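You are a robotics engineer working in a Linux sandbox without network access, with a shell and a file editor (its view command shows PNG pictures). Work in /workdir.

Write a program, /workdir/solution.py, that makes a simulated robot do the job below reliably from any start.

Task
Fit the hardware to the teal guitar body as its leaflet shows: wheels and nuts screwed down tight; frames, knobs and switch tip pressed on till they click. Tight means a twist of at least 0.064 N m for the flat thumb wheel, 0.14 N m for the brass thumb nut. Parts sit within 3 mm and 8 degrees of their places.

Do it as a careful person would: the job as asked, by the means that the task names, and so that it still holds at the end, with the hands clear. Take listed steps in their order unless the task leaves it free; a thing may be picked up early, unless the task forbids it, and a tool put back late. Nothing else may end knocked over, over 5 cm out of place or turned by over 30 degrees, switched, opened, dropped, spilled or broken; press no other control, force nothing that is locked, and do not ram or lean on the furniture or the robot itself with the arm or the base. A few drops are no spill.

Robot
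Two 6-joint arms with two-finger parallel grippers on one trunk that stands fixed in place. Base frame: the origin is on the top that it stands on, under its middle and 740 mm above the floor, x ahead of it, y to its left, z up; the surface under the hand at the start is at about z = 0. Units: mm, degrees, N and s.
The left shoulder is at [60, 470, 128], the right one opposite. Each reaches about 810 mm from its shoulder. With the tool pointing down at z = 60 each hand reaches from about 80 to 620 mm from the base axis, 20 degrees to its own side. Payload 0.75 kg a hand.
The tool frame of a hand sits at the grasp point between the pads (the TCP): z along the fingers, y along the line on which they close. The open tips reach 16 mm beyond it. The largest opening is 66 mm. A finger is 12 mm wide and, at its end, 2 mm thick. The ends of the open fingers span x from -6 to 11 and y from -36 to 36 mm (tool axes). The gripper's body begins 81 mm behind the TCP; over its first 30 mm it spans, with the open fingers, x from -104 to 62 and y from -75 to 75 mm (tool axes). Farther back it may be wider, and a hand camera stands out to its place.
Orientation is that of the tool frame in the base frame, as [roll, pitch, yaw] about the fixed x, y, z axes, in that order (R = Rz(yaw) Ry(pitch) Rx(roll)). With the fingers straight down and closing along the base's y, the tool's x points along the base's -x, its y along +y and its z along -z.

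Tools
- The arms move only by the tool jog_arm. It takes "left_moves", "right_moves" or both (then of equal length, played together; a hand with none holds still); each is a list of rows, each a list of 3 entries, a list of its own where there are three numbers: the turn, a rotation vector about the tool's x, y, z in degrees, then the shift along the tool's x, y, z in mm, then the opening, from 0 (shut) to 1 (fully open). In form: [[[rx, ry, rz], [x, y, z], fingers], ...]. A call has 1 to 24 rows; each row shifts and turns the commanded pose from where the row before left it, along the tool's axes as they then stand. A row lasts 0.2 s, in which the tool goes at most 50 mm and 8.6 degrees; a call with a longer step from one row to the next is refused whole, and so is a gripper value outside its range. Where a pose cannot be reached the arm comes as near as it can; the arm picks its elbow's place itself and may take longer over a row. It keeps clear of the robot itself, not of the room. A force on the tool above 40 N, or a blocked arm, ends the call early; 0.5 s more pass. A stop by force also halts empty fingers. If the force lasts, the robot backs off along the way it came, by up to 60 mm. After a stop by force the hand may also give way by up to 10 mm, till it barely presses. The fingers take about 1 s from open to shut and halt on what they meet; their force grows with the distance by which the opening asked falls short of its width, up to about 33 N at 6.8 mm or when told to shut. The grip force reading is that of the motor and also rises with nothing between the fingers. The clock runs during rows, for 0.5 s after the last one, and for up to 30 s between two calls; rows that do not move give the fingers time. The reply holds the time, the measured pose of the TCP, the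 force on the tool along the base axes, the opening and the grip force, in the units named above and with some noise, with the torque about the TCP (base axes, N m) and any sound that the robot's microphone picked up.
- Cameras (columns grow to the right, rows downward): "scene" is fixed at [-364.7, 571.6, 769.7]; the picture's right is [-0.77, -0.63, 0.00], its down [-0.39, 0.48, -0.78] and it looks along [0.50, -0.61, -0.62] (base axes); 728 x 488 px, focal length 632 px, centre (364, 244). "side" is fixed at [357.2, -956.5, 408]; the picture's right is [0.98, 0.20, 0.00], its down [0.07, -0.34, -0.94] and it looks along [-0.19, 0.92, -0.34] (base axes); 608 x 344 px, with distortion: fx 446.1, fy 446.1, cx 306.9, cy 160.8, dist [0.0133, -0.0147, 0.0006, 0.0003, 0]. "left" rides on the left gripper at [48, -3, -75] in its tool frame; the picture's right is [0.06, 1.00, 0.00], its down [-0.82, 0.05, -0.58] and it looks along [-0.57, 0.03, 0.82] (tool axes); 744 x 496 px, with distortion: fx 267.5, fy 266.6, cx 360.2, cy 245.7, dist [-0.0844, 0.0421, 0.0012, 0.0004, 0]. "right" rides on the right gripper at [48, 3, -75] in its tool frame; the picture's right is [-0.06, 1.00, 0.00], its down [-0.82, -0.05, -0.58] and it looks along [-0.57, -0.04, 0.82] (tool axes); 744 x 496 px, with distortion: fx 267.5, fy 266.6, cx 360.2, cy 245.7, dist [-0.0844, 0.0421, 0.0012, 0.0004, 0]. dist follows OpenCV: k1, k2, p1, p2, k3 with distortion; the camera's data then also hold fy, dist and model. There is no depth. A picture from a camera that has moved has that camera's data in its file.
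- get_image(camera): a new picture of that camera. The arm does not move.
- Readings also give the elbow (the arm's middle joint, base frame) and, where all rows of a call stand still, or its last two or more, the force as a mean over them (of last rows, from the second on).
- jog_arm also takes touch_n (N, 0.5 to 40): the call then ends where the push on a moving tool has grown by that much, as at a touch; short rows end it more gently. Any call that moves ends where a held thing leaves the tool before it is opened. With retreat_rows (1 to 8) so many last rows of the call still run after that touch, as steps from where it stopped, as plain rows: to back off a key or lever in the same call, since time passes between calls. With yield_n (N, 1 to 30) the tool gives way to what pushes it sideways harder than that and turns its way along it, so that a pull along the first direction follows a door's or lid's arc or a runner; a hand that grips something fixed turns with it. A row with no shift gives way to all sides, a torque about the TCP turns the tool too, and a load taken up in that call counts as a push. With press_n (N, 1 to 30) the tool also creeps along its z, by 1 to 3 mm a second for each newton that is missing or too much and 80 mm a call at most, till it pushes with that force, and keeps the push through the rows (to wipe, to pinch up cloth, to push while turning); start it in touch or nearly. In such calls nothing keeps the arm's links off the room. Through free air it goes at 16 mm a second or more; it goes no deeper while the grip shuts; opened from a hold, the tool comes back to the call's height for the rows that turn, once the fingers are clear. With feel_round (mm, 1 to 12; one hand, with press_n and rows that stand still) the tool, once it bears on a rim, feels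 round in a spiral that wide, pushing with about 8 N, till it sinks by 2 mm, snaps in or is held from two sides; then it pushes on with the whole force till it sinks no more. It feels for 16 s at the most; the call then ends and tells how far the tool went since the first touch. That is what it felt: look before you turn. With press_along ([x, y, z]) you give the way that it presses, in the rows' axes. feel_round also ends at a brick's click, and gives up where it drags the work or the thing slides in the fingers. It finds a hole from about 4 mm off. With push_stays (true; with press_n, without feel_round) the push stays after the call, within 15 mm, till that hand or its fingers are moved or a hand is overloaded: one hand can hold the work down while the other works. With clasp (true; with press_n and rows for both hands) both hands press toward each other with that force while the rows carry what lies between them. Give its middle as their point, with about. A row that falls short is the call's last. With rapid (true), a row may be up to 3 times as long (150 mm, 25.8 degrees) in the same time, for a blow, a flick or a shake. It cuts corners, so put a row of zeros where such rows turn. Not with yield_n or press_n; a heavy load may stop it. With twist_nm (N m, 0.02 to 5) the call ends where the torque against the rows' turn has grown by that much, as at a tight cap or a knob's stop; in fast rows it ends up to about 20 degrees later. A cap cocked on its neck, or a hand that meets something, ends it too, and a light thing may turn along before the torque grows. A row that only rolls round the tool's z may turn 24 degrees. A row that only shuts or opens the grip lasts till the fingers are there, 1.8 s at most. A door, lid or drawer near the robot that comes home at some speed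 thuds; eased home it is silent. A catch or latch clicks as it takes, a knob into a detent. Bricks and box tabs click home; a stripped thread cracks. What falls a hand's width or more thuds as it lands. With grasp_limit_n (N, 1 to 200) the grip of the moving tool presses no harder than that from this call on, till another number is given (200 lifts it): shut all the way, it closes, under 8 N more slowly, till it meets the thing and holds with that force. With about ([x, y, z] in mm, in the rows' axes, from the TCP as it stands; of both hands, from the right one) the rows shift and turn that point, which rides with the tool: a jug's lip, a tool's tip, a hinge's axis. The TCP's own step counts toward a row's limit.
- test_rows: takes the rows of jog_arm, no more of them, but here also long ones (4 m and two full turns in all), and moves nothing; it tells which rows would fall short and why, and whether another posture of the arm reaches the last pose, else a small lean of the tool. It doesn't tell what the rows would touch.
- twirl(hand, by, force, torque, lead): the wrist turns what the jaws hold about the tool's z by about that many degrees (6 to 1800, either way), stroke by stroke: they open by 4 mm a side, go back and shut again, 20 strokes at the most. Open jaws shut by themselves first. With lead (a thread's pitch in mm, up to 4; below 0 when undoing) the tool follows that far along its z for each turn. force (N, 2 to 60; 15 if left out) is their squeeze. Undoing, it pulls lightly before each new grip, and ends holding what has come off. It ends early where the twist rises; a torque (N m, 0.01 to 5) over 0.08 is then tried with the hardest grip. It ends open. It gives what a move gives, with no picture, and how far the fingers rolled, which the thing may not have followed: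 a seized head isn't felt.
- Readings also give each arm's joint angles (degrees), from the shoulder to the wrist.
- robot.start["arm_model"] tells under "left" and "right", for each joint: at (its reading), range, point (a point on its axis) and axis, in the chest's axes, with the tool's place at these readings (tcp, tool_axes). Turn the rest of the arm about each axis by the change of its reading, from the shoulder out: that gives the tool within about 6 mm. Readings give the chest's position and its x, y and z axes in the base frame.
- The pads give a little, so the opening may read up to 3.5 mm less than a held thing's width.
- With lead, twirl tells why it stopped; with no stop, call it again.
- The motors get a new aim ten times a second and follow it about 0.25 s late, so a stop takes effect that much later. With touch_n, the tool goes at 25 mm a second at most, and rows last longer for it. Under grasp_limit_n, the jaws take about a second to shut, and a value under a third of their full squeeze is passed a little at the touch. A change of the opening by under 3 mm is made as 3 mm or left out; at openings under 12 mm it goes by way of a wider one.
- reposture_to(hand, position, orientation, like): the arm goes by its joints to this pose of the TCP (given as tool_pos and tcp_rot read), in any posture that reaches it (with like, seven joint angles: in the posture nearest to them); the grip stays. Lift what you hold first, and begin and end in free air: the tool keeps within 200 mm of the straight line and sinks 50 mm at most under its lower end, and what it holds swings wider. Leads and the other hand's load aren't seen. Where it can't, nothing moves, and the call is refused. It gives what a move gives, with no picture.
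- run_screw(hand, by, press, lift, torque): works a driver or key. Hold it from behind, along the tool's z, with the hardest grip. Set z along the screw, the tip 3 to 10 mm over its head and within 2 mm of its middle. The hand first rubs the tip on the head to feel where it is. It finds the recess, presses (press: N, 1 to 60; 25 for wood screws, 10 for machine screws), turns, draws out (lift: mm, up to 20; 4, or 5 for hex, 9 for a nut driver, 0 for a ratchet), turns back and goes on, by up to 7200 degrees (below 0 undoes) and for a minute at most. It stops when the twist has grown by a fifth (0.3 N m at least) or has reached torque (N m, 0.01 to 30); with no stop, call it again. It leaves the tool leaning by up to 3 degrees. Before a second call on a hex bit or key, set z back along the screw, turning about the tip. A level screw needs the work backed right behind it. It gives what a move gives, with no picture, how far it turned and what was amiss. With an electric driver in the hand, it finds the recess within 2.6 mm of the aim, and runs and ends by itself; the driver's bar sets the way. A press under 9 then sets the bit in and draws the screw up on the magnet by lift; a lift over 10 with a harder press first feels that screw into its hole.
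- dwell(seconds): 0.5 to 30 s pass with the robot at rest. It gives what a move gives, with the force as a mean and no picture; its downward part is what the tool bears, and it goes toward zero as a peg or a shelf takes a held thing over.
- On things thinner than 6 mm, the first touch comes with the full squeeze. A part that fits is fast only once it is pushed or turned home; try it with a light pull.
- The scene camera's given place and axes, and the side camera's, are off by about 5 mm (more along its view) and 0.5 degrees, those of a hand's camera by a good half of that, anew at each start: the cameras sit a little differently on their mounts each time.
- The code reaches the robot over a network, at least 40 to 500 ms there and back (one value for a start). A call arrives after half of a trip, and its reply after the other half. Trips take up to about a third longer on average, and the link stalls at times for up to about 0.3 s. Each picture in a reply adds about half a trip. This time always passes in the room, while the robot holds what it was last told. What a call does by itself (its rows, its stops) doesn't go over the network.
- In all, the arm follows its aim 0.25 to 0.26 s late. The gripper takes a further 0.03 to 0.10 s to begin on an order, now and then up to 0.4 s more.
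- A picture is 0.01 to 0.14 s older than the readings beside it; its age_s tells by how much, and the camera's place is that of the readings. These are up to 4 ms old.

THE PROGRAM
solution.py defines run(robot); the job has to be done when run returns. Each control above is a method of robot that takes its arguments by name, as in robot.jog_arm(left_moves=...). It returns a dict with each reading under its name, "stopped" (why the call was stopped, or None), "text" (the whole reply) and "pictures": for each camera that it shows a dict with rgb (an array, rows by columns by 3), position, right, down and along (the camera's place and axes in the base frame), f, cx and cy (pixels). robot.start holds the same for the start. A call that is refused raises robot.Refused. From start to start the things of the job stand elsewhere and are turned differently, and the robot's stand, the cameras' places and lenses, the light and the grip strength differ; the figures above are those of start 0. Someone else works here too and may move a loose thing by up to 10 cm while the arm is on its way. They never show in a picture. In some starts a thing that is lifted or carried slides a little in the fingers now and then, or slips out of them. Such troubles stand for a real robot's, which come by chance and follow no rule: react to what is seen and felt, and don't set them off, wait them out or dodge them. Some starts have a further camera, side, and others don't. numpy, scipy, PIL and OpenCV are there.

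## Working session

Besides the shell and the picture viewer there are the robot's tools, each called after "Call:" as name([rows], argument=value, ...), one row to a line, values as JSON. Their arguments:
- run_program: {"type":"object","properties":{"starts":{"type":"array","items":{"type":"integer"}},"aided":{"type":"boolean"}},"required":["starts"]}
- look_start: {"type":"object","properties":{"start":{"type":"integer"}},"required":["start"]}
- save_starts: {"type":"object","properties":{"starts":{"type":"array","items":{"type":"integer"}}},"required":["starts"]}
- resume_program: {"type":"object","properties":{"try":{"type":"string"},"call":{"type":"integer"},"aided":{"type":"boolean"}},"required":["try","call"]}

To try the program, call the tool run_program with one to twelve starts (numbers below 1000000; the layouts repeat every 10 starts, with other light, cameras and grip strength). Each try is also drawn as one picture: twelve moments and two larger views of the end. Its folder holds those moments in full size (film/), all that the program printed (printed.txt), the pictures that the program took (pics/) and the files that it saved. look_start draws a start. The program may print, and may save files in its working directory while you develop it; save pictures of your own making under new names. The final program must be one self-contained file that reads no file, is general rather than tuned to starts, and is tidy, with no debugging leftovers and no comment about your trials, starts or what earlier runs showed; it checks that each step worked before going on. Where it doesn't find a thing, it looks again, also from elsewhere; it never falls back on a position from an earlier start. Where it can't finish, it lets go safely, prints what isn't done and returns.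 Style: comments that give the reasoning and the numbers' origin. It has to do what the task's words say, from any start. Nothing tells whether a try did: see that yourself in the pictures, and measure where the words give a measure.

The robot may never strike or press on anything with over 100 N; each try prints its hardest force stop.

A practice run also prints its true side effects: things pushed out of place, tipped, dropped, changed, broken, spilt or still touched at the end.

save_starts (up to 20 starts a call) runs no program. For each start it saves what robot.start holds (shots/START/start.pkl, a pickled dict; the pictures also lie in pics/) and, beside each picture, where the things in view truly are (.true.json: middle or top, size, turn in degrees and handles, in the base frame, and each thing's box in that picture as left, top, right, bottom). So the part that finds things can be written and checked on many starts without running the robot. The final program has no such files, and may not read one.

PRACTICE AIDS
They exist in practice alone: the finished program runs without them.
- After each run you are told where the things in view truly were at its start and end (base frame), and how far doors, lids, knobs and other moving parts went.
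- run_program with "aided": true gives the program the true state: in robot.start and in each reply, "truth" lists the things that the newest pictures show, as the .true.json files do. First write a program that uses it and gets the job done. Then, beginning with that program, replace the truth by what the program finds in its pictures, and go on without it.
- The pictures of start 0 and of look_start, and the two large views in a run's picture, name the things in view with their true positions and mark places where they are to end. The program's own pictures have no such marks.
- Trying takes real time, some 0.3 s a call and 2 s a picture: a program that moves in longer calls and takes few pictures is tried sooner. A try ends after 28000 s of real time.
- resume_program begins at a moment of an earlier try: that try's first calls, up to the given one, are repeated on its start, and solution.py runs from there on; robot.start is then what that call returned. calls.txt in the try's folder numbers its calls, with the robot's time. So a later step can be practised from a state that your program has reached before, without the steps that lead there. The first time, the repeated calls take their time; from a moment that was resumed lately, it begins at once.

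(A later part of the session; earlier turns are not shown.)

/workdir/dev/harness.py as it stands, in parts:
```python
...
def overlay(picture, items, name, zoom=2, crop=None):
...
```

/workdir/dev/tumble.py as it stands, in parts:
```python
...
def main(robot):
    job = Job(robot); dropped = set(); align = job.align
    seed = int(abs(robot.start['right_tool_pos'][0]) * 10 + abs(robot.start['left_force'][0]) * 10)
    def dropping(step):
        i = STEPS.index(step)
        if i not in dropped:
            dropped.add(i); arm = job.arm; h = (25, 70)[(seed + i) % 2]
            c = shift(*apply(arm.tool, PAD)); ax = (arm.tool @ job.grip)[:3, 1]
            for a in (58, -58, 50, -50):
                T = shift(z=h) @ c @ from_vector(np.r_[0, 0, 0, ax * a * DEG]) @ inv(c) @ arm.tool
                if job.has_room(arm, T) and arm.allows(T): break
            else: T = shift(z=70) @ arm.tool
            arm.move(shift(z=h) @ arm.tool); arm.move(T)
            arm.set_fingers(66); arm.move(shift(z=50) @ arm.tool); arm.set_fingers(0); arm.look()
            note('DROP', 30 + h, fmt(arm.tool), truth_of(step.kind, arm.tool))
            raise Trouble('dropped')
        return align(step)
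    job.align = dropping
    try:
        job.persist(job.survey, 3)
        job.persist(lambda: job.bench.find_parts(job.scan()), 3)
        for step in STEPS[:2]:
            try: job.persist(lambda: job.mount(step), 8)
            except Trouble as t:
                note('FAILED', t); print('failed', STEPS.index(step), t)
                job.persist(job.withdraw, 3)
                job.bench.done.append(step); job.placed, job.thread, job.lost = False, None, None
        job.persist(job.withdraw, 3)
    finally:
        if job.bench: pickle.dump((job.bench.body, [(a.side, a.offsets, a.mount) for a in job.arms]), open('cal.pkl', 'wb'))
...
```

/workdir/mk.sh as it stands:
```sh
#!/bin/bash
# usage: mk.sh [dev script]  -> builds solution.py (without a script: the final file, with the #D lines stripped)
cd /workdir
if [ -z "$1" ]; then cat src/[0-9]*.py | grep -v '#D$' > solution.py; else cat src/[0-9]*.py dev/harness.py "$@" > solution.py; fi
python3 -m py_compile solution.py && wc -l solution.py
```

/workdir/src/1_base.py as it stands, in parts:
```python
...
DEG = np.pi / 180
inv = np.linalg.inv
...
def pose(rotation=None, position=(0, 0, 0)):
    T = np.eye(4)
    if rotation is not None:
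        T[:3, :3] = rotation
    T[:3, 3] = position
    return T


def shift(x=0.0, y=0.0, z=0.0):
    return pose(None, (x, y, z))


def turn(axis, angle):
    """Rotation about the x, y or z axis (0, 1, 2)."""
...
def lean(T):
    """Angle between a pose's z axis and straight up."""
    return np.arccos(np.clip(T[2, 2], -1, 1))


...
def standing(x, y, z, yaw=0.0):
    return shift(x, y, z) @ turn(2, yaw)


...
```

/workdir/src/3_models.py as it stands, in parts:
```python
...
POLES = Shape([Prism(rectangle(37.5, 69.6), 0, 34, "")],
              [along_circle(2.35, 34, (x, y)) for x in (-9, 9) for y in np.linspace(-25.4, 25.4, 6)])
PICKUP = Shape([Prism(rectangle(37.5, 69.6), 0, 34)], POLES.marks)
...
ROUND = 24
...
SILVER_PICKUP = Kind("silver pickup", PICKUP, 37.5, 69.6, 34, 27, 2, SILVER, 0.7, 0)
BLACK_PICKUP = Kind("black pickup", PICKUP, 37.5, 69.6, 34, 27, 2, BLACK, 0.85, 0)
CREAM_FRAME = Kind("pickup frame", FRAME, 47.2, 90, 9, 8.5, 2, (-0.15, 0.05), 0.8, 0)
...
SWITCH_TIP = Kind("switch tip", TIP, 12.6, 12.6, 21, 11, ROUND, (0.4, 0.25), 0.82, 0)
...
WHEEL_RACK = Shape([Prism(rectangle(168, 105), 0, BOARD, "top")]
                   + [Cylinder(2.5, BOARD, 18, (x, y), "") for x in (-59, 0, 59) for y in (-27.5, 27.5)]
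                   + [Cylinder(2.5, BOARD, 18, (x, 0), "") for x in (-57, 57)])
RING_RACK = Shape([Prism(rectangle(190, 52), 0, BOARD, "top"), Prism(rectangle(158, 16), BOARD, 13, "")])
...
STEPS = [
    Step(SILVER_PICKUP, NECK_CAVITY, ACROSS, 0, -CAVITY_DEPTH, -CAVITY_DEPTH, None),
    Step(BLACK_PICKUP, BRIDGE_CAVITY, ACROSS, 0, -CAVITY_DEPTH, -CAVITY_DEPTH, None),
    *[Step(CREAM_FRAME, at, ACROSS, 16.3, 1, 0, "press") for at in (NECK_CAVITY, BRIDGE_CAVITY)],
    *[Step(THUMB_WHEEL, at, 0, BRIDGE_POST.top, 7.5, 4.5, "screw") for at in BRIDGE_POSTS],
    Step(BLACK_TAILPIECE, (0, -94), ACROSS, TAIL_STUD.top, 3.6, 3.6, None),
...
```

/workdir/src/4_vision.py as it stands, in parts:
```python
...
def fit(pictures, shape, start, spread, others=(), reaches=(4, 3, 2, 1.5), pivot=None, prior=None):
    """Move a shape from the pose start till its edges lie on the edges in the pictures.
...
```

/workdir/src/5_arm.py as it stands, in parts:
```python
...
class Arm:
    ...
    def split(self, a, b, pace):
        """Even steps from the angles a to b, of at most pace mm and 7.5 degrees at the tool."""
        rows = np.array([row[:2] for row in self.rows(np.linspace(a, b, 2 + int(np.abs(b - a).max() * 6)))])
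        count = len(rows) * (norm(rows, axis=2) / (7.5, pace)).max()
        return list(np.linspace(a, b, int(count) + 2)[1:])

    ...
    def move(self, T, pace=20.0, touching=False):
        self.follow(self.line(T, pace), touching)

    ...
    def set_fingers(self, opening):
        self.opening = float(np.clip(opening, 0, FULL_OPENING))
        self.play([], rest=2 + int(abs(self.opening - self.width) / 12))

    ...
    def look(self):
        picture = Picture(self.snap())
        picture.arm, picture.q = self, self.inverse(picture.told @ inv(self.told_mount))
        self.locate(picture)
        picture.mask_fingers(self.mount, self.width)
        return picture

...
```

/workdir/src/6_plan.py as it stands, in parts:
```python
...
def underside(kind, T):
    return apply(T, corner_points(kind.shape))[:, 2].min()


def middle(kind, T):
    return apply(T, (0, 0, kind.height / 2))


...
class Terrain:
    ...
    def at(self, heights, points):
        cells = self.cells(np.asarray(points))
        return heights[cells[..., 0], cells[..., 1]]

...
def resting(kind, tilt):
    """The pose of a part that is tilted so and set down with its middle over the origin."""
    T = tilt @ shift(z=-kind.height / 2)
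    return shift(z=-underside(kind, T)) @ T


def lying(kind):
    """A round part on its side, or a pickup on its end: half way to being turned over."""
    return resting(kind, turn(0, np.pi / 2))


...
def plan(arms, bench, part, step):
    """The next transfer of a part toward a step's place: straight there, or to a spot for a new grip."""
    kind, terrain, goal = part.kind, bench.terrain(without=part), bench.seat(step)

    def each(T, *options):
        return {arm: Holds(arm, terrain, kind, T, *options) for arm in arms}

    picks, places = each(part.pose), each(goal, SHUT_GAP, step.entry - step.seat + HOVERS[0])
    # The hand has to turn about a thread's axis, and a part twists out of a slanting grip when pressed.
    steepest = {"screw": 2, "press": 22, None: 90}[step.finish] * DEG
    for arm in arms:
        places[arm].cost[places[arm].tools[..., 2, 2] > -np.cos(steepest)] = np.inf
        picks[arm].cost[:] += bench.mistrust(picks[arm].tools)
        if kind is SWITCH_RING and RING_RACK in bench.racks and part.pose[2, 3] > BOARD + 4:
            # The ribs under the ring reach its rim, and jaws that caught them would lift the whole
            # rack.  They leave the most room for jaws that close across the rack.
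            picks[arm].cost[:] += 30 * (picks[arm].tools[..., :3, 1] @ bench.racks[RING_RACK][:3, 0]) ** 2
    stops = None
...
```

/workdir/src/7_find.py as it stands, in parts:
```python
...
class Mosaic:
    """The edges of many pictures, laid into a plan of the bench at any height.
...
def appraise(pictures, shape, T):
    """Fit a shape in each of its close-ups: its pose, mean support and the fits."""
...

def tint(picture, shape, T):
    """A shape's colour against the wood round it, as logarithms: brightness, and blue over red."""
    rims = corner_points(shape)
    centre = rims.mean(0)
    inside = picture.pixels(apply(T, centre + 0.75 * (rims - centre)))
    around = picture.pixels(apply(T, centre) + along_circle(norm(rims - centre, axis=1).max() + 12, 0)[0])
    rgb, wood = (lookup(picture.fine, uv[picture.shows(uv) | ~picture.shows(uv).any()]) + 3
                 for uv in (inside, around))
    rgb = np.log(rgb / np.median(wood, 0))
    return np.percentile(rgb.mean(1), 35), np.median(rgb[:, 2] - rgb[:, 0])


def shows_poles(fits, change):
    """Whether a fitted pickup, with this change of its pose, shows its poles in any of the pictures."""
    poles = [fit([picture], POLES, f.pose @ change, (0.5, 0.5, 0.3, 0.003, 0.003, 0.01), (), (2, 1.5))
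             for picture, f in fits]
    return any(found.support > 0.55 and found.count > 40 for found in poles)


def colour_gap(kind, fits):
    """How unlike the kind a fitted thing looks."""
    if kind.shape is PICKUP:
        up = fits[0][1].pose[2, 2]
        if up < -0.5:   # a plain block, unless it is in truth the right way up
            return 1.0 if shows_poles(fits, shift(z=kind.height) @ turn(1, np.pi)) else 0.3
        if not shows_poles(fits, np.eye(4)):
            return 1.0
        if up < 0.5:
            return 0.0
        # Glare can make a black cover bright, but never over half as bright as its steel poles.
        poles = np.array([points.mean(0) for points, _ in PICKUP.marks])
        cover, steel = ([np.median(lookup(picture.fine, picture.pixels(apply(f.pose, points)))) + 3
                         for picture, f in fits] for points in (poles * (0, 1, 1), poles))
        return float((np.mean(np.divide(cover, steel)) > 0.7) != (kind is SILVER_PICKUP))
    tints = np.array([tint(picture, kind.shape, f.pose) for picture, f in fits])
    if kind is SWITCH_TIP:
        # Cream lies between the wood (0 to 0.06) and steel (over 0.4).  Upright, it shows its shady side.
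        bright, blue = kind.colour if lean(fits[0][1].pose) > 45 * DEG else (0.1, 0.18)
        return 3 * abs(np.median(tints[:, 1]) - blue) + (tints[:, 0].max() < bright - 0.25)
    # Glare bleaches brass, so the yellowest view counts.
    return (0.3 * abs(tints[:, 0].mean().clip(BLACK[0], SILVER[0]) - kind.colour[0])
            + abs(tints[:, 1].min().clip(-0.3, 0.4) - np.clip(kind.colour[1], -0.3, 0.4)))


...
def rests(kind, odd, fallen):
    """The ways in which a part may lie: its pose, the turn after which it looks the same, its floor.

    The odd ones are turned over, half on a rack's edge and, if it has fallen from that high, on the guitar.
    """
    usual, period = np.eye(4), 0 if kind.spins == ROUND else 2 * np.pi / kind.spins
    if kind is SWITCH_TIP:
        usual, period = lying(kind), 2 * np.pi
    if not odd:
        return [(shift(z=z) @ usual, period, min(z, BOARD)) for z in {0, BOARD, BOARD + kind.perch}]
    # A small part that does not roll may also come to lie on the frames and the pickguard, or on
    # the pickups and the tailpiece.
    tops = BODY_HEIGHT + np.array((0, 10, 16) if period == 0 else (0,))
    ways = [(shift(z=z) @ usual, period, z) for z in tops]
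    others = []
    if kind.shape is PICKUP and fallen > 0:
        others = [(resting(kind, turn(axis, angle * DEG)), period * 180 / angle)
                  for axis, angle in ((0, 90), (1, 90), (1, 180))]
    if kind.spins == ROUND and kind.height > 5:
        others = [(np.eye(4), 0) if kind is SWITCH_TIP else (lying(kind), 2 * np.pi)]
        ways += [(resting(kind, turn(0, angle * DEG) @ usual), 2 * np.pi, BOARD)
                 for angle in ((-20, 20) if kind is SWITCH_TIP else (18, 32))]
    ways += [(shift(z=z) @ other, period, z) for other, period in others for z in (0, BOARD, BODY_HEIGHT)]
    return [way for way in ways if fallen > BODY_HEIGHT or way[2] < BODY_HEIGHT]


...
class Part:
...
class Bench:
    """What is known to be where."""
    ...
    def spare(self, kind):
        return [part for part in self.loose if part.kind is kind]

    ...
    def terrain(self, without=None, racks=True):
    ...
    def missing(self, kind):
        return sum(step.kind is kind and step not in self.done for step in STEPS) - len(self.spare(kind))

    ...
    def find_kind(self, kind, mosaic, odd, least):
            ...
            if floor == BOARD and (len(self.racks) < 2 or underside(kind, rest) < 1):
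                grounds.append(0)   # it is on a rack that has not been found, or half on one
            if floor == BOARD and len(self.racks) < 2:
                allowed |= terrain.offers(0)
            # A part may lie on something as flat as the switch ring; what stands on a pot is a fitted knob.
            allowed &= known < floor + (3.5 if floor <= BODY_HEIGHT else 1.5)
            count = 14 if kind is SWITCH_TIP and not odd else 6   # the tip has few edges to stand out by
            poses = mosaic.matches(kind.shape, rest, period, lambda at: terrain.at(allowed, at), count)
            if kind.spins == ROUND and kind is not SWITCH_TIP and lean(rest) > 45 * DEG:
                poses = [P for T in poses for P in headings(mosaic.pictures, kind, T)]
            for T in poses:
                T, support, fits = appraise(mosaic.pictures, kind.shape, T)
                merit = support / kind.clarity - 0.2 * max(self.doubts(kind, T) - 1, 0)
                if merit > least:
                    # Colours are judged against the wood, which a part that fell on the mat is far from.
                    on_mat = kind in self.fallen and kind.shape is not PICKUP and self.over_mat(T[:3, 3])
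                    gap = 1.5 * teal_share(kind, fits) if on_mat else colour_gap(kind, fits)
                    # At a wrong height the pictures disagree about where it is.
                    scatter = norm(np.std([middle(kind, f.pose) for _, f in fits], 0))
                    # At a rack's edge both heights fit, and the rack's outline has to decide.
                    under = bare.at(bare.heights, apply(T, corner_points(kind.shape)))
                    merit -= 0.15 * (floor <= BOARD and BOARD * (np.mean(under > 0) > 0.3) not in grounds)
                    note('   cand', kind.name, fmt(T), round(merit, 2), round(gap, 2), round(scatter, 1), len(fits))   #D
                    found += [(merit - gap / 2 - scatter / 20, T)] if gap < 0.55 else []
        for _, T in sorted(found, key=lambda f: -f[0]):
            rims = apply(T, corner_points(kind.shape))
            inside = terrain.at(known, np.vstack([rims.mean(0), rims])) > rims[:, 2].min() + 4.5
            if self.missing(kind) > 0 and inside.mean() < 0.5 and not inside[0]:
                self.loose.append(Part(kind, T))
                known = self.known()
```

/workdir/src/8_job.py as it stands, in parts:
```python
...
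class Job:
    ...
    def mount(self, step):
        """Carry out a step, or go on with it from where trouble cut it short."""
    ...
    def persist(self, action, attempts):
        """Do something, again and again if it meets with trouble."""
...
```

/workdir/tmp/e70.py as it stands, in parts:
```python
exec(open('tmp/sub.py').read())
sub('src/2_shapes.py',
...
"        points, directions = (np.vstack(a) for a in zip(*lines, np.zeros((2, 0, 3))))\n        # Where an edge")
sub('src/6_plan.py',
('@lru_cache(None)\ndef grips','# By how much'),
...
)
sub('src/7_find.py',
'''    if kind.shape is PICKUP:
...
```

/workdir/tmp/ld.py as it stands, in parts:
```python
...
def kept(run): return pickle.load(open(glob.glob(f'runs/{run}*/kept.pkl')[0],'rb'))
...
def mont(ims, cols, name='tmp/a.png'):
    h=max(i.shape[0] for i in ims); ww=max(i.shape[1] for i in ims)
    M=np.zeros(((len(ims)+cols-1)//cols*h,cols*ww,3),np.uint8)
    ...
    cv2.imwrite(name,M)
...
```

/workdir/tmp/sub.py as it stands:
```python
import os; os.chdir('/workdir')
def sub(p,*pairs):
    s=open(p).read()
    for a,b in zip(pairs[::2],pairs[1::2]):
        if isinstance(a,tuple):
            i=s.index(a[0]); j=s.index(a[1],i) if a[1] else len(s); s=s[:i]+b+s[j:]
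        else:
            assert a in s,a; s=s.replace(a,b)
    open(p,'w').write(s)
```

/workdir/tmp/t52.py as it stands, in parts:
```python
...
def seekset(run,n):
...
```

```bash
cd /workdir && cat > tmp/e71.py <<'P'
exec(open('tmp/sub.py').read())
sub('src/7_find.py',
('def shows_poles(','def colour_gap'),'',
("        up = fits[0][1].pose[2, 2]\n","        # Glare can make"),
'''        if lean(fits[0][1].pose) > 45 * DEG:
            return 0.3
        if pole_support(fits) < 0.55:   # 0.85 or more if it is the right way up
            return 1.0
''',
'def tint(picture',
'''def pole_support(fits):
    """How well a fitted pickup's poles show, in the picture that shows them best."""
    poles = [fit([picture], POLES, f.pose, (0.5, 0.5, 0.3, 0.003, 0.003, 0.01), (), (2, 1.5))
             for picture, f in fits]
    return max([found.support for found in poles if found.count > 40], default=0)


def faces(pictures, kind, T):
    """A fallen pickup's pose, rolled about its length to where its sides and its poles fit best."""
    centre = shift(z=kind.height / 2)
    rolled = [T @ centre @ turn(1, angle * DEG) @ inv(centre) for angle in range(0, 360, 90)]
    options = [appraise(pictures, PICKUP, shift(z=underside(kind, T) - underside(kind, P)) @ P)
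               for P in rolled]
    return max(options, key=lambda option: option[1] + pole_support(option[2]) / 2)[0]


def tint(picture''',
("        others = [(resting(kind, turn(axis, angle * DEG))","    if kind.spins == ROUND and kind.height > 5:\n        others"),
"        others = [(resting(kind, turn(1, np.pi)), np.pi), (lying(kind), np.pi)]\n",
"            if kind.spins == ROUND and kind is not SWITCH_TIP and lean(rest) > 45 * DEG:\n",
"            if kind.shape is PICKUP and odd:\n                poses = [faces(mosaic.pictures, kind, T) for T in poses]\n            elif kind is not SWITCH_TIP and lean(rest) > 45 * DEG:\n",
("            inside = terrain.at(known, np.vstack","                self.loose.append(Part(kind, T))"),
'''            # A frame's edges can pass for those of a pickup that lies across it.
            core = rims.mean(0) + (rims - rims.mean(0)) * (0.5 if kind.shape is PICKUP else 0)
            at_rims, at_core = terrain.at(known, [rims, core]) > rims[:, 2].min() + 4.5
            if self.missing(kind) > 0 and at_rims.mean() < 0.5 and not at_core.any():
''')
sub('src/6_plan.py',
'''    steepest = {"screw": 2, "press": 22, None: 90}[step.finish] * DEG''',
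'''    # So does a pickup that meets the rim of its cavity.
    steepest = {"screw": 2, "press": 22, None: 32 if kind.shape is PICKUP else 90}[step.finish] * DEG''')
P
python3 tmp/e71.py; cat > tmp/t73.py <<'P'
exec(open('tmp/t52.py').read().split("CASES=")[0])
import io,contextlib
ims=[]
for run,n,kind in [('033_start148',176,SILVER_PICKUP),('033_start148',209,SILVER_PICKUP),('033_start149',201,SILVER_PICKUP),('033_start149',231,SILVER_PICKUP),('033_start149',422,SILVER_PICKUP),('033_start149',470,SILVER_PICKUP),
   ('033_start150',320,BLACK_PICKUP),('033_start150',367,BLACK_PICKUP),('033_start150',398,BLACK_PICKUP),('033_start150',413,BLACK_PICKUP),('033_start151',244,BLACK_PICKUP),('033_start151',281,BLACK_PICKUP)]:
    P,B,arms=seekset(run,n)
    T={}
    for k in pickle.load(open(f'runs/{run}/kept.pkl','rb')):
        if k['n']<=n:
            for t in k['truth'] or []: T[(t['name'],tuple(t['centre']) if 'frame' in t['name'] else 0)]=t
    b=Bench(list(arms.values()),B); b.card,b.card_margin=standing(523,40,0,0),10
    L=[l for l in open(f'runs/{run}/notes.txt') if l.startswith(f'[{n}] seek')][0]
    for t in T.values():
        if 'frame' in t['name']: b.loose.append(Part(CREAM_FRAME,standing(*t['centre'][:2],0,t['yaw']*DEG)))
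    if kind is BLACK_PICKUP: b.done=STEPS[:1]
    else: t=T[('black pickup',0)]; b.loose.append(Part(BLACK_PICKUP,standing(*t['centre'][:2],0,t['yaw']*DEG)))
    b.racks={WHEEL_RACK:standing(380,-360,0,np.pi/2),RING_RACK:standing(470,300,0,np.pi/2)}
    b.fallen[kind]=100; m=Mosaic(P); t0=time.time(); note=lambda *a:0
    for odd in (False,True):
        if b.missing(kind)>0: b.find_kind(kind,m,odd,0.68)
    t=T[(kind.name,0)]
    print(run,n,'%.0fs'%(time.time()-t0),'true',t['centre'],t['yaw'],t['foot_top_z'],'found',[(np.round(middle(kind,p.pose)),'z-axis',np.round(p.pose[:3,2],1)) for p in b.spare(kind)])
    for p in b.spare(kind):
        _,s,fits=appraise(P,PICKUP,p.pose); print('      ',round(s,2),round(pole_support(fits),2))
        ims+=[cv2.resize(overlay(q,[(PICKUP,f.pose)],str(n),2),(200,200)) for q,f in fits]+[np.zeros((200,200,3),np.uint8)]*(4-len(fits))
mont(ims,8)
P
time python3 tmp/t73.py
```

```text
033_start148 176 4s true [80.0, 38.0, 19.0] -58.0 [0.0, 38.0] found [(array([81., 40., 16.]), 'z-axis', array([-0., -0., -1.]))]
       0.7 0
033_start148 209 4s true [117.0, 135.0, 19.0] -112.0 [0.0, 38.0] found [(array([121., 135.,  18.]), 'z-axis', array([-0.4, -0.9,  0. ]))]
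       0.56 0.46
033_start149 201 4s true [89.0, 236.0, 19.0] -5.0 [0.0, 38.0] found [(array([ 86., 236.,  18.]), 'z-axis', array([ 0., -0., -1.]))]
       0.7 0
033_start149 231 4s true [89.0, 236.0, 19.0] -5.0 [0.0, 38.0] found []
033_start149 422 6s true [89.0, 236.0, 19.0] -5.0 [0.0, 38.0] found [(array([ 86., 237.,  17.]), 'z-axis', array([-0.8, -0.6, -0. ]))]
       0.7 0
033_start149 470 6s true [396.0, 245.0, 35.0] 60.0 [0.0, 70.0] found [(array([393., 241.,  34.]), 'z-axis', array([-0.9,  0.5,  0. ]))]
       0.56 0.61
033_start150 320 6s true [257.0, 248.0, 19.0] -24.0 [0.0, 38.0] found [(array([253., 246.,  18.]), 'z-axis', array([-0.9,  0.4, -0. ]))]
       0.76 0.39
033_start150 367 5s true [337.0, 251.0, 35.0] 60.0 [0.0, 70.0] found [(array([334., 248.,  35.]), 'z-axis', array([ 0.9, -0.5, -0. ]))]
       0.95 0
033_start150 398 5s true [337.0, 251.0, 35.0] 60.0 [0.0, 70.0] found [(array([335., 248.,  34.]), 'z-axis', array([ 0.9, -0.5,  0. ]))]
       0.94 0
033_start150 413 6s true [337.0, 251.0, 35.0] 60.0 [0.0, 70.0] found [(array([335., 248.,  34.]), 'z-axis', array([ 0.9, -0.5,  0. ]))]
       0.97 0
033_start151 244 5s true [157.0, 262.0, 19.0] 178.0 [0.0, 38.0] found [(array([158., 259.,  20.]), 'z-axis', array([ 1. , -0.2, -0. ]))]
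       0.93 0
033_start151 281 4s true [166.0, 263.0, 19.0] -26.0 [0.0, 38.0] found [(array([167., 261.,  20.]), 'z-axis', array([-0.9,  0.4,  0. ]))]
       0.82 0.65
real	1m1.947s
user	1m12.666s
sys	0m0.420s
```

View /workdir/tmp/a.png

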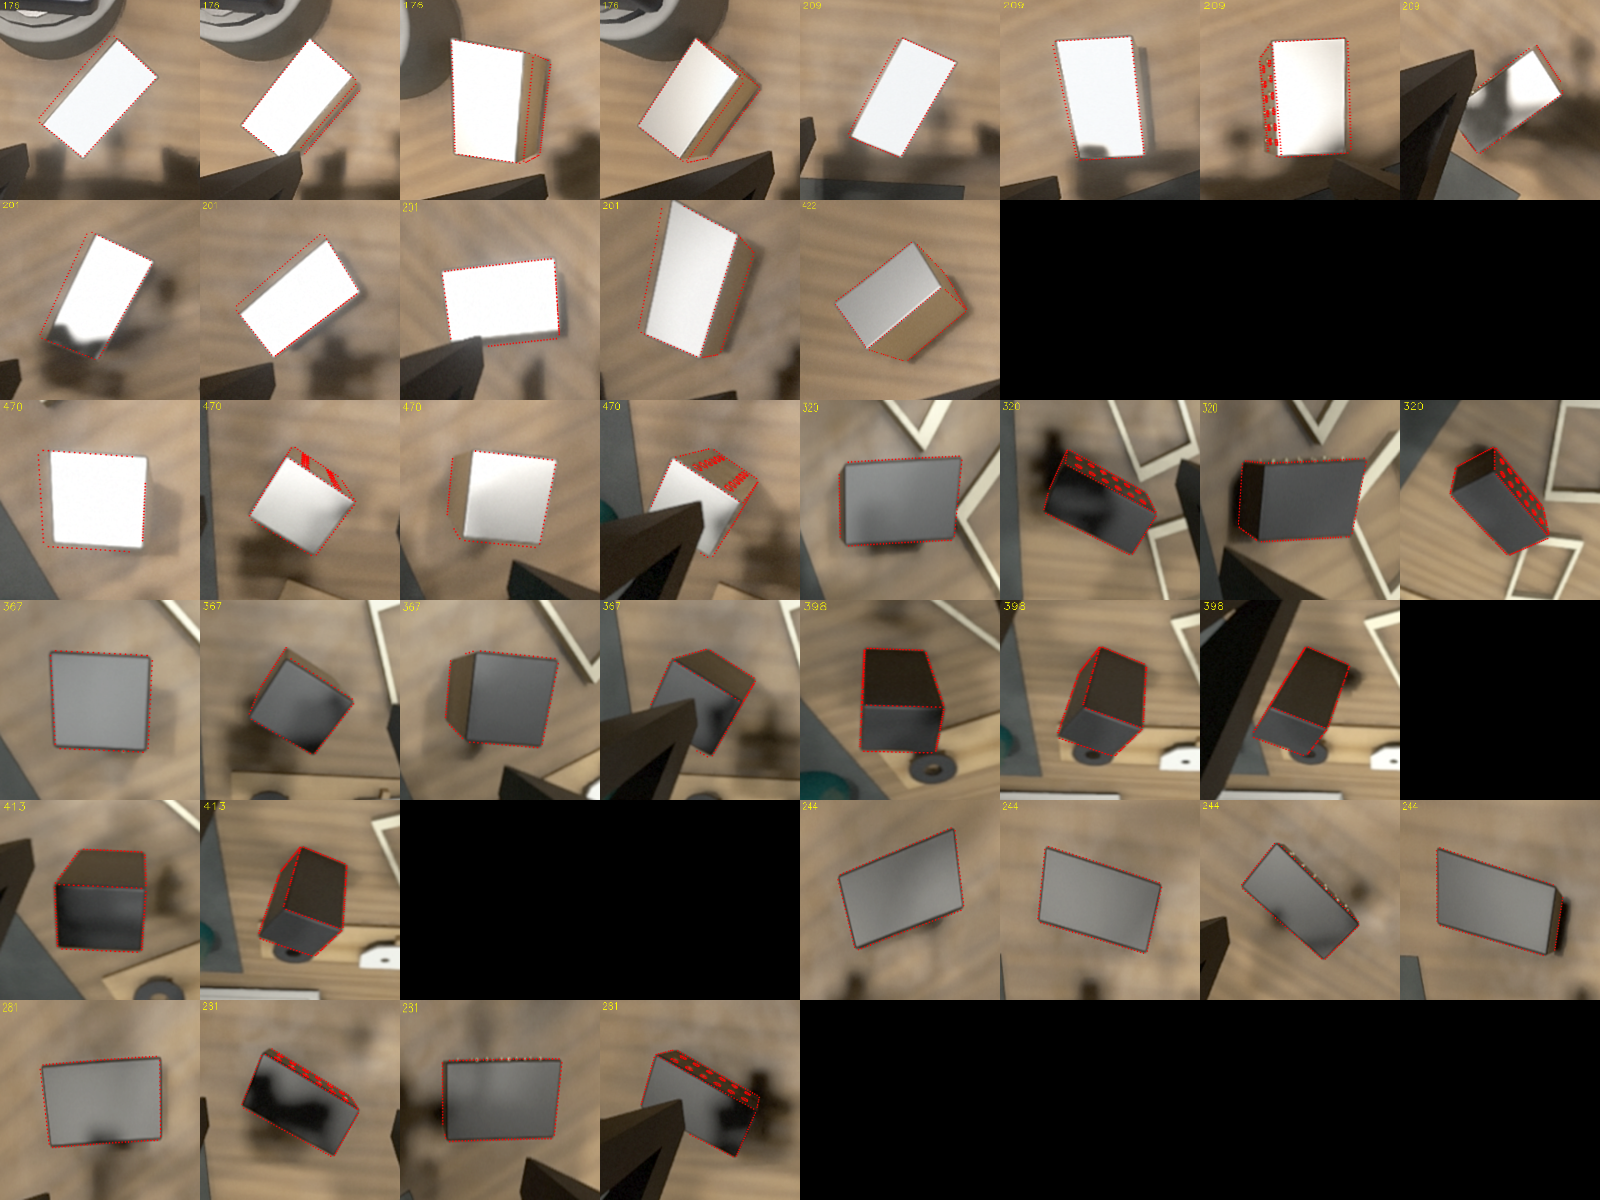

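```bash
cd /workdir && python3 - <<'P'
exec(open('tmp/sub.py').read())
sub('dev/tumble.py',
"            arm.move(shift(z=h) @ arm.tool); arm.move(T)\n            arm.set_fingers(66); arm.move(shift(z=50) @ arm.tool); arm.set_fingers(0); arm.look()\n",
"""            try: arm.move(shift(z=h) @ arm.tool); arm.move(T)
            except Trouble: pass
            arm.set_fingers(66)
            try: arm.move(shift(z=25) @ arm.tool); arm.move(T0)
            except Trouble: pass
            arm.set_fingers(0); arm.look()
""",
"h = (25, 70)[(seed + i) % 2]","h = (40, 70)[(seed + i) % 2]; T0 = shift(z=h + 20) @ arm.tool",
"job.persist(lambda: job.mount(step), 8)","job.persist(lambda: job.mount(step), 14)")
P
./mk.sh dev/tumble.py
```

```text
2580 solution.py
```

Call:
run_program(starts=[148,149,150,151,154,157], aided=true)

```text
start 148: the program ran to its end; ended at 796 s after 619 calls; force stops 0; side effects: none; picture: runs/034_start148/film.png
truly, at the start (base frame, mm): silver pickup middle [96.0, 89.0, 17.0], turned -127.0 degrees; black pickup middle [95.0, 297.0, 17.0], turned -166.0 degrees; silver bridge middle [249.0, -443.0, 7.0], turned 172.0 degrees; black tailpiece middle [247.0, -293.0, 6.0], turned 143.0 degrees; black switch ring middle [516.0, 269.0, 16.0], turned -63.0 degrees; white pickguard middle [467.0, 361.0, 16.0], turned -63.0 degrees; cream pickup frame middle [262.0, 274.0, 5.0], turned -91.0 degrees; cream pickup frame middle [375.0, 327.0, 5.0], turned 6.0 degrees; flat thumb wheel middle [332.0, -317.0, 15.0], turned -87.0 degrees; brass thumb nut middle [519.0, -317.0, 6.0], turned 167.0 degrees; flat thumb wheel middle [387.0, -314.0, 15.0], turned -87.0 degrees; brass thumb nut middle [384.0, -447.0, 12.0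], turned -165.0 degrees; gold guitar knob middle [27.0, -160.0, 8.0], turned 134.0 degrees; gold guitar knob middle [124.0, -153.0, 8.0], turned -51.0 degrees; black guitar knob middle [172.0, -267.0, 8.0], turned -52.0 degrees; black guitar knob middle [63.0, -291.0, 8.0], turned 115.0 degrees
truly, at the end (base frame, mm): silver pickup middle [340.0, 28.0, 41.0], turned -90.0 degrees; black pickup middle [339.0, -57.0, 41.0], turned 91.0 degrees; silver bridge middle [249.0, -443.0, 7.0], turned 172.0 degrees; black tailpiece middle [247.0, -293.0, 6.0], turned 143.0 degrees; black switch ring middle [516.0, 269.0, 16.0], turned -63.0 degrees; white pickguard middle [467.0, 361.0, 16.0], turned -63.0 degrees; cream pickup frame middle [262.0, 274.0, 5.0], turned -91.0 degrees; cream pickup frame middle [375.0, 327.0, 5.0], turned 6.0 degrees; flat thumb wheel middle [332.0, -317.0, 15.0], turned -87.0 degrees; brass thumb nut middle [519.0, -317.0, 6.0], turned 167.0 degrees; flat thumb wheel middle [387.0, -314.0, 15.0], turned -87.0 degrees; brass thumb nut middle [384.0, -447.0, 12.0], turned -165.0 degrees; gold guitar knob middle [27.0, -160.0, 8.0], turned 134.0 degrees; gold guitar knob middle [124.0, -153.0, 8.0], turned -51.0 degrees; black guitar knob middle [172.0, -267.0, 8.0], turned -52.0 degrees; black guitar knob middle [63.0, -291.0, 8.0], turned 115.0 degrees

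start 149: the program ran to its end; ended at 799 s after 464 calls; force stops 0; side effects: none; picture: runs/034_start149/film.png
truly, at the start (base frame, mm): silver pickup middle [64.0, 274.0, 17.0], turned 21.0 degrees; black pickup middle [87.0, 90.0, 17.0], turned -35.0 degrees; silver bridge middle [501.0, -380.0, 7.0], turned 24.0 degrees; black tailpiece middle [116.0, -132.0, 6.0], turned 70.0 degrees; black switch ring middle [504.0, 257.0, 16.0], turned -111.0 degrees; white pickguard middle [540.0, 356.0, 16.0], turned -111.0 degrees; cream pickup frame middle [289.0, 254.0, 5.0], turned 94.0 degrees; cream pickup frame middle [240.0, 384.0, 5.0], turned 112.0 degrees; flat thumb wheel middle [334.0, -330.0, 15.0], turned -94.0 degrees; brass thumb nut middle [319.0, -426.0, 12.0], turned 142.0 degrees; flat thumb wheel middle [388.0, -333.0, 15.0], turned -94.0 degrees; brass thumb nut middle [386.0, -266.0, 6.0], turned -103.0 degrees; gold guitar knob middle [257.0, -292.0, 8.0], turned -178.0 degrees; gold guitar knob middle [303.0, -266.0, 8.0], turned -24.0 degrees; black guitar knob middle [478.0, -459.0, 8.0], turned -63.0 degrees; black guitar knob middle [140.0, -280.0, 8.0], turned -59.0 degrees
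truly, at the end (base frame, mm): silver pickup middle [339.0, 29.0, 41.0], turned 90.0 degrees; black pickup middle [340.0, -58.0, 41.0], turned 91.0 degrees; silver bridge middle [501.0, -380.0, 7.0], turned 24.0 degrees; black tailpiece middle [116.0, -132.0, 6.0], turned 70.0 degrees; black switch ring middle [504.0, 257.0, 16.0], turned -111.0 degrees; white pickguard middle [540.0, 356.0, 16.0], turned -111.0 degrees; cream pickup frame middle [289.0, 254.0, 5.0], turned 94.0 degrees; cream pickup frame middle [240.0, 384.0, 5.0], turned 112.0 degrees; flat thumb wheel middle [334.0, -330.0, 15.0], turned -94.0 degrees; brass thumb nut middle [319.0, -426.0, 12.0], turned 142.0 degrees; flat thumb wheel middle [388.0, -333.0, 15.0], turned -94.0 degrees; brass thumb nut middle [386.0, -266.0, 6.0], turned -103.0 degrees; gold guitar knob middle [257.0, -292.0, 8.0], turned -178.0 degrees; gold guitar knob middle [303.0, -266.0, 8.0], turned -24.0 degrees; black guitar knob middle [478.0, -459.0, 8.0], turned -63.0 degrees; black guitar knob middle [140.0, -280.0, 8.0], turned -59.0 degrees

start 150: the program ran to its end; ended at 517 s after 355 calls; force stops 0; side effects: none; picture: runs/034_start150/film.png
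truly, at the start (base frame, mm): silver pickup middle [85.0, 195.0, 17.0], turned 68.0 degrees; black pickup middle [299.0, 230.0, 17.0], turned -29.0 degrees; silver bridge middle [535.0, -346.0, 7.0], turned 93.0 degrees; black tailpiece middle [76.0, -309.0, 6.0], turned -106.0 degrees; black switch ring middle [432.0, 236.0, 16.0], turned -91.0 degrees; white pickguard middle [432.0, 341.0, 16.0], turned -91.0 degrees; cream pickup frame middle [195.0, 278.0, 5.0], turned -61.0 degrees; cream pickup frame middle [315.0, 327.0, 5.0], turned -68.0 degrees; flat thumb wheel middle [363.0, -299.0, 15.0], turned -94.0 degrees; brass thumb nut middle [266.0, -422.0, 6.0], turned -98.0 degrees; flat thumb wheel middle [418.0, -302.0, 15.0], turned -94.0 degrees; brass thumb nut middle [332.0, -426.0, 12.0], turned 137.0 degrees; gold guitar knob middle [191.0, -454.0, 8.0], turned -104.0 degrees; gold guitar knob middle [245.0, -258.0, 8.0], turned -179.0 degrees; black guitar knob middle [138.0, -103.0, 8.0], turned 57.0 degrees; black guitar knob middle [520.0, -270.0, 8.0], turned 73.0 degrees
truly, at the end (base frame, mm): silver pickup middle [340.0, 28.0, 41.0], turned -90.0 degrees; black pickup middle [340.0, -57.0, 41.0], turned -90.0 degrees; silver bridge middle [535.0, -346.0, 7.0], turned 93.0 degrees; black tailpiece middle [76.0, -309.0, 6.0], turned -106.0 degrees; black switch ring middle [432.0, 236.0, 16.0], turned -91.0 degrees; white pickguard middle [432.0, 341.0, 16.0], turned -91.0 degrees; cream pickup frame middle [195.0, 278.0, 5.0], turned -61.0 degrees; cream pickup frame middle [303.0, 387.0, 5.0], turned -134.0 degrees; flat thumb wheel middle [363.0, -299.0, 15.0], turned -94.0 degrees; brass thumb nut middle [266.0, -422.0, 6.0], turned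 -98.0 degrees; flat thumb wheel middle [418.0, -302.0, 15.0], turned -94.0 degrees; brass thumb nut middle [332.0, -426.0, 12.0], turned 137.0 degrees; gold guitar knob middle [191.0, -454.0, 8.0], turned -104.0 degrees; gold guitar knob middle [245.0, -258.0, 8.0], turned -179.0 degrees; black guitar knob middle [138.0, -103.0, 8.0], turned 57.0 degrees; black guitar knob middle [520.0, -270.0, 8.0], turned 73.0 degrees

start 151: the program ran to its end; ended at 391 s after 310 calls; force stops 0; side effects: none; picture: runs/034_start151/film.png
truly, at the start (base frame, mm): silver pickup middle [317.0, 229.0, 17.0], turned -28.0 degrees; black pickup middle [203.0, 268.0, 17.0], turned -9.0 degrees; silver bridge middle [135.0, -20.0, 7.0], turned 168.0 degrees; black tailpiece middle [255.0, -274.0, 6.0], turned -74.0 degrees; black switch ring middle [450.0, 240.0, 16.0], turned -90.0 degrees; white pickguard middle [448.0, 345.0, 16.0], turned -90.0 degrees; cream pickup frame middle [558.0, 315.0, 5.0], turned 170.0 degrees; cream pickup frame middle [293.0, 336.0, 5.0], turned -142.0 degrees; flat thumb wheel middle [355.0, -311.0, 15.0], turned -92.0 degrees; brass thumb nut middle [544.0, -246.0, 6.0], turned -36.0 degrees; flat thumb wheel middle [410.0, -313.0, 15.0], turned -92.0 degrees; brass thumb nut middle [72.0, -254.0, 6.0], turned 99.0 degrees; gold guitar knob middle [604.0, -350.0, 8.0], turned -155.0 degrees; gold guitar knob middle [47.0, -192.0, 8.0], turned -124.0 degrees; black guitar knob middle [133.0, -267.0, 8.0], turned -155.0 degrees; black guitar knob middle [521.0, -364.0, 8.0], turned -93.0 degrees
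truly, at the end (base frame, mm): silver pickup middle [340.0, 29.0, 41.0], turned 90.0 degrees; black pickup middle [341.0, -58.0, 41.0], turned -90.0 degrees; silver bridge middle [135.0, -20.0, 7.0], turned 168.0 degrees; black tailpiece middle [255.0, -274.0, 6.0], turned -74.0 degrees; black switch ring middle [450.0, 240.0, 16.0], turned -90.0 degrees; white pickguard middle [448.0, 345.0, 16.0], turned -90.0 degrees; cream pickup frame middle [558.0, 315.0, 5.0], turned 170.0 degrees; cream pickup frame middle [293.0, 336.0, 5.0], turned -142.0 degrees; flat thumb wheel middle [355.0, -311.0, 15.0], turned -92.0 degrees; brass thumb nut middle [544.0, -246.0, 6.0], turned -36.0 degrees; flat thumb wheel middle [410.0, -313.0, 15.0], turned -92.0 degrees; gold guitar knob middle [604.0, -350.0, 8.0], turned -155.0 degrees; gold guitar knob middle [47.0, -192.0, 8.0], turned -124.0 degrees; black guitar knob middle [133.0, -267.0, 8.0], turned -155.0 degrees; black guitar knob middle [521.0, -364.0, 8.0], turned -93.0 degrees; cream switch tip middle [578.0, -300.0, 6.0], turned 96.0 degrees

start 154: the program ran to its end; ended at 396 s after 297 calls; force stops 0; side effects: none; picture: runs/034_start154/film.png
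truly, at the start (base frame, mm): silver pickup middle [112.0, 203.0, 17.0], turned 78.0 degrees; black pickup middle [263.0, 373.0, 17.0], turned -59.0 degrees; silver bridge middle [294.0, -290.0, 7.0], turned -63.0 degrees; black tailpiece middle [552.0, -360.0, 6.0], turned 5.0 degrees; black switch ring middle [479.0, 267.0, 16.0], turned -116.0 degrees; white pickguard middle [524.0, 362.0, 16.0], turned -116.0 degrees; cream pickup frame middle [354.0, 309.0, 5.0], turned 6.0 degrees; cream pickup frame middle [218.0, 280.0, 5.0], turned 65.0 degrees; flat thumb wheel middle [381.0, -333.0, 15.0], turned -91.0 degrees; brass thumb nut middle [206.0, -387.0, 6.0], turned 111.0 degrees; flat thumb wheel middle [436.0, -333.0, 15.0], turned -91.0 degrees; brass thumb nut middle [437.0, -433.0, 12.0], turned 139.0 degrees; gold guitar knob middle [118.0, -204.0, 8.0], turned 89.0 degrees; gold guitar knob middle [45.0, -307.0, 8.0], turned 28.0 degrees; black guitar knob middle [312.0, -416.0, 8.0], turned 13.0 degrees; black guitar knob middle [152.0, -317.0, 8.0], turned 23.0 degrees
truly, at the end (base frame, mm): silver pickup middle [339.0, 29.0, 41.0], turned 90.0 degrees; black pickup middle [340.0, -58.0, 41.0], turned 90.0 degrees; silver bridge middle [294.0, -290.0, 7.0], turned -63.0 degrees; black tailpiece middle [552.0, -360.0, 6.0], turned 5.0 degrees; black switch ring middle [479.0, 267.0, 16.0], turned -116.0 degrees; white pickguard middle [524.0, 362.0, 16.0], turned -116.0 degrees; cream pickup frame middle [354.0, 309.0, 5.0], turned 6.0 degrees; cream pickup frame middle [218.0, 280.0, 5.0], turned 65.0 degrees; flat thumb wheel middle [381.0, -333.0, 15.0], turned -91.0 degrees; brass thumb nut middle [206.0, -387.0, 6.0], turned 111.0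 degrees; flat thumb wheel middle [436.0, -333.0, 15.0], turned -91.0 degrees; brass thumb nut middle [437.0, -433.0, 12.0], turned 139.0 degrees; gold guitar knob middle [118.0, -204.0, 8.0], turned 89.0 degrees; gold guitar knob middle [45.0, -307.0, 8.0], turned 28.0 degrees; black guitar knob middle [312.0, -416.0, 8.0], turned 13.0 degrees; black guitar knob middle [152.0, -317.0, 8.0], turned 23.0 degrees

start 157: the program ran to its end; ended at 487 s after 377 calls; force stops 0; side effects: none; picture: runs/034_start157/film.png
truly, at the start (base frame, mm): silver pickup middle [244.0, 285.0, 17.0], turned -107.0 degrees; black pickup middle [29.0, 142.0, 17.0], turned -146.0 degrees; silver bridge middle [254.0, -284.0, 7.0], turned -100.0 degrees; black tailpiece middle [256.0, -332.0, 6.0], turned -89.0 degrees; black switch ring middle [454.0, 262.0, 16.0], turned -96.0 degrees; white pickguard middle [463.0, 366.0, 16.0], turned -96.0 degrees; cream pickup frame middle [352.0, 229.0, 5.0], turned -86.0 degrees; cream pickup frame middle [336.0, 322.0, 5.0], turned -174.0 degrees; flat thumb wheel middle [377.0, -333.0, 15.0], turned -80.0 degrees; brass thumb nut middle [72.0, -223.0, 6.0], turned 127.0 degrees; flat thumb wheel middle [431.0, -324.0, 15.0], turned -80.0 degrees; brass thumb nut middle [423.0, -447.0, 12.0], turned -120.0 degrees; gold guitar knob middle [546.0, -351.0, 8.0], turned -14.0 degrees; gold guitar knob middle [268.0, -444.0, 8.0], turned -33.0 degrees; black guitar knob middle [151.0, -120.0, 8.0], turned 11.0 degrees; black guitar knob middle [188.0, -380.0, 8.0], turned -100.0 degrees
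truly, at the end (base frame, mm): silver pickup middle [339.0, 29.0, 41.0], turned 90.0 degrees; black pickup middle [340.0, -58.0, 41.0], turned 90.0 degrees; silver bridge middle [254.0, -284.0, 7.0], turned -100.0 degrees; black tailpiece middle [256.0, -332.0, 6.0], turned -89.0 degrees; black switch ring middle [454.0, 262.0, 16.0], turned -96.0 degrees; white pickguard middle [463.0, 366.0, 16.0], turned -96.0 degrees; cream pickup frame middle [352.0, 229.0, 5.0], turned -86.0 degrees; cream pickup frame middle [336.0, 322.0, 5.0], turned -174.0 degrees; flat thumb wheel middle [377.0, -333.0, 15.0], turned -80.0 degrees; brass thumb nut middle [72.0, -223.0, 6.0], turned 127.0 degrees; flat thumb wheel middle [431.0, -324.0, 15.0], turned -80.0 degrees; brass thumb nut middle [423.0, -447.0, 12.0], turned -120.0 degrees; gold guitar knob middle [546.0, -351.0, 8.0], turned -14.0 degrees; gold guitar knob middle [268.0, -444.0, 8.0], turned -33.0 degrees; black guitar knob middle [151.0, -120.0, 8.0], turned 11.0 degrees; black guitar knob middle [188.0, -380.0, 8.0], turned -100.0 degrees
```

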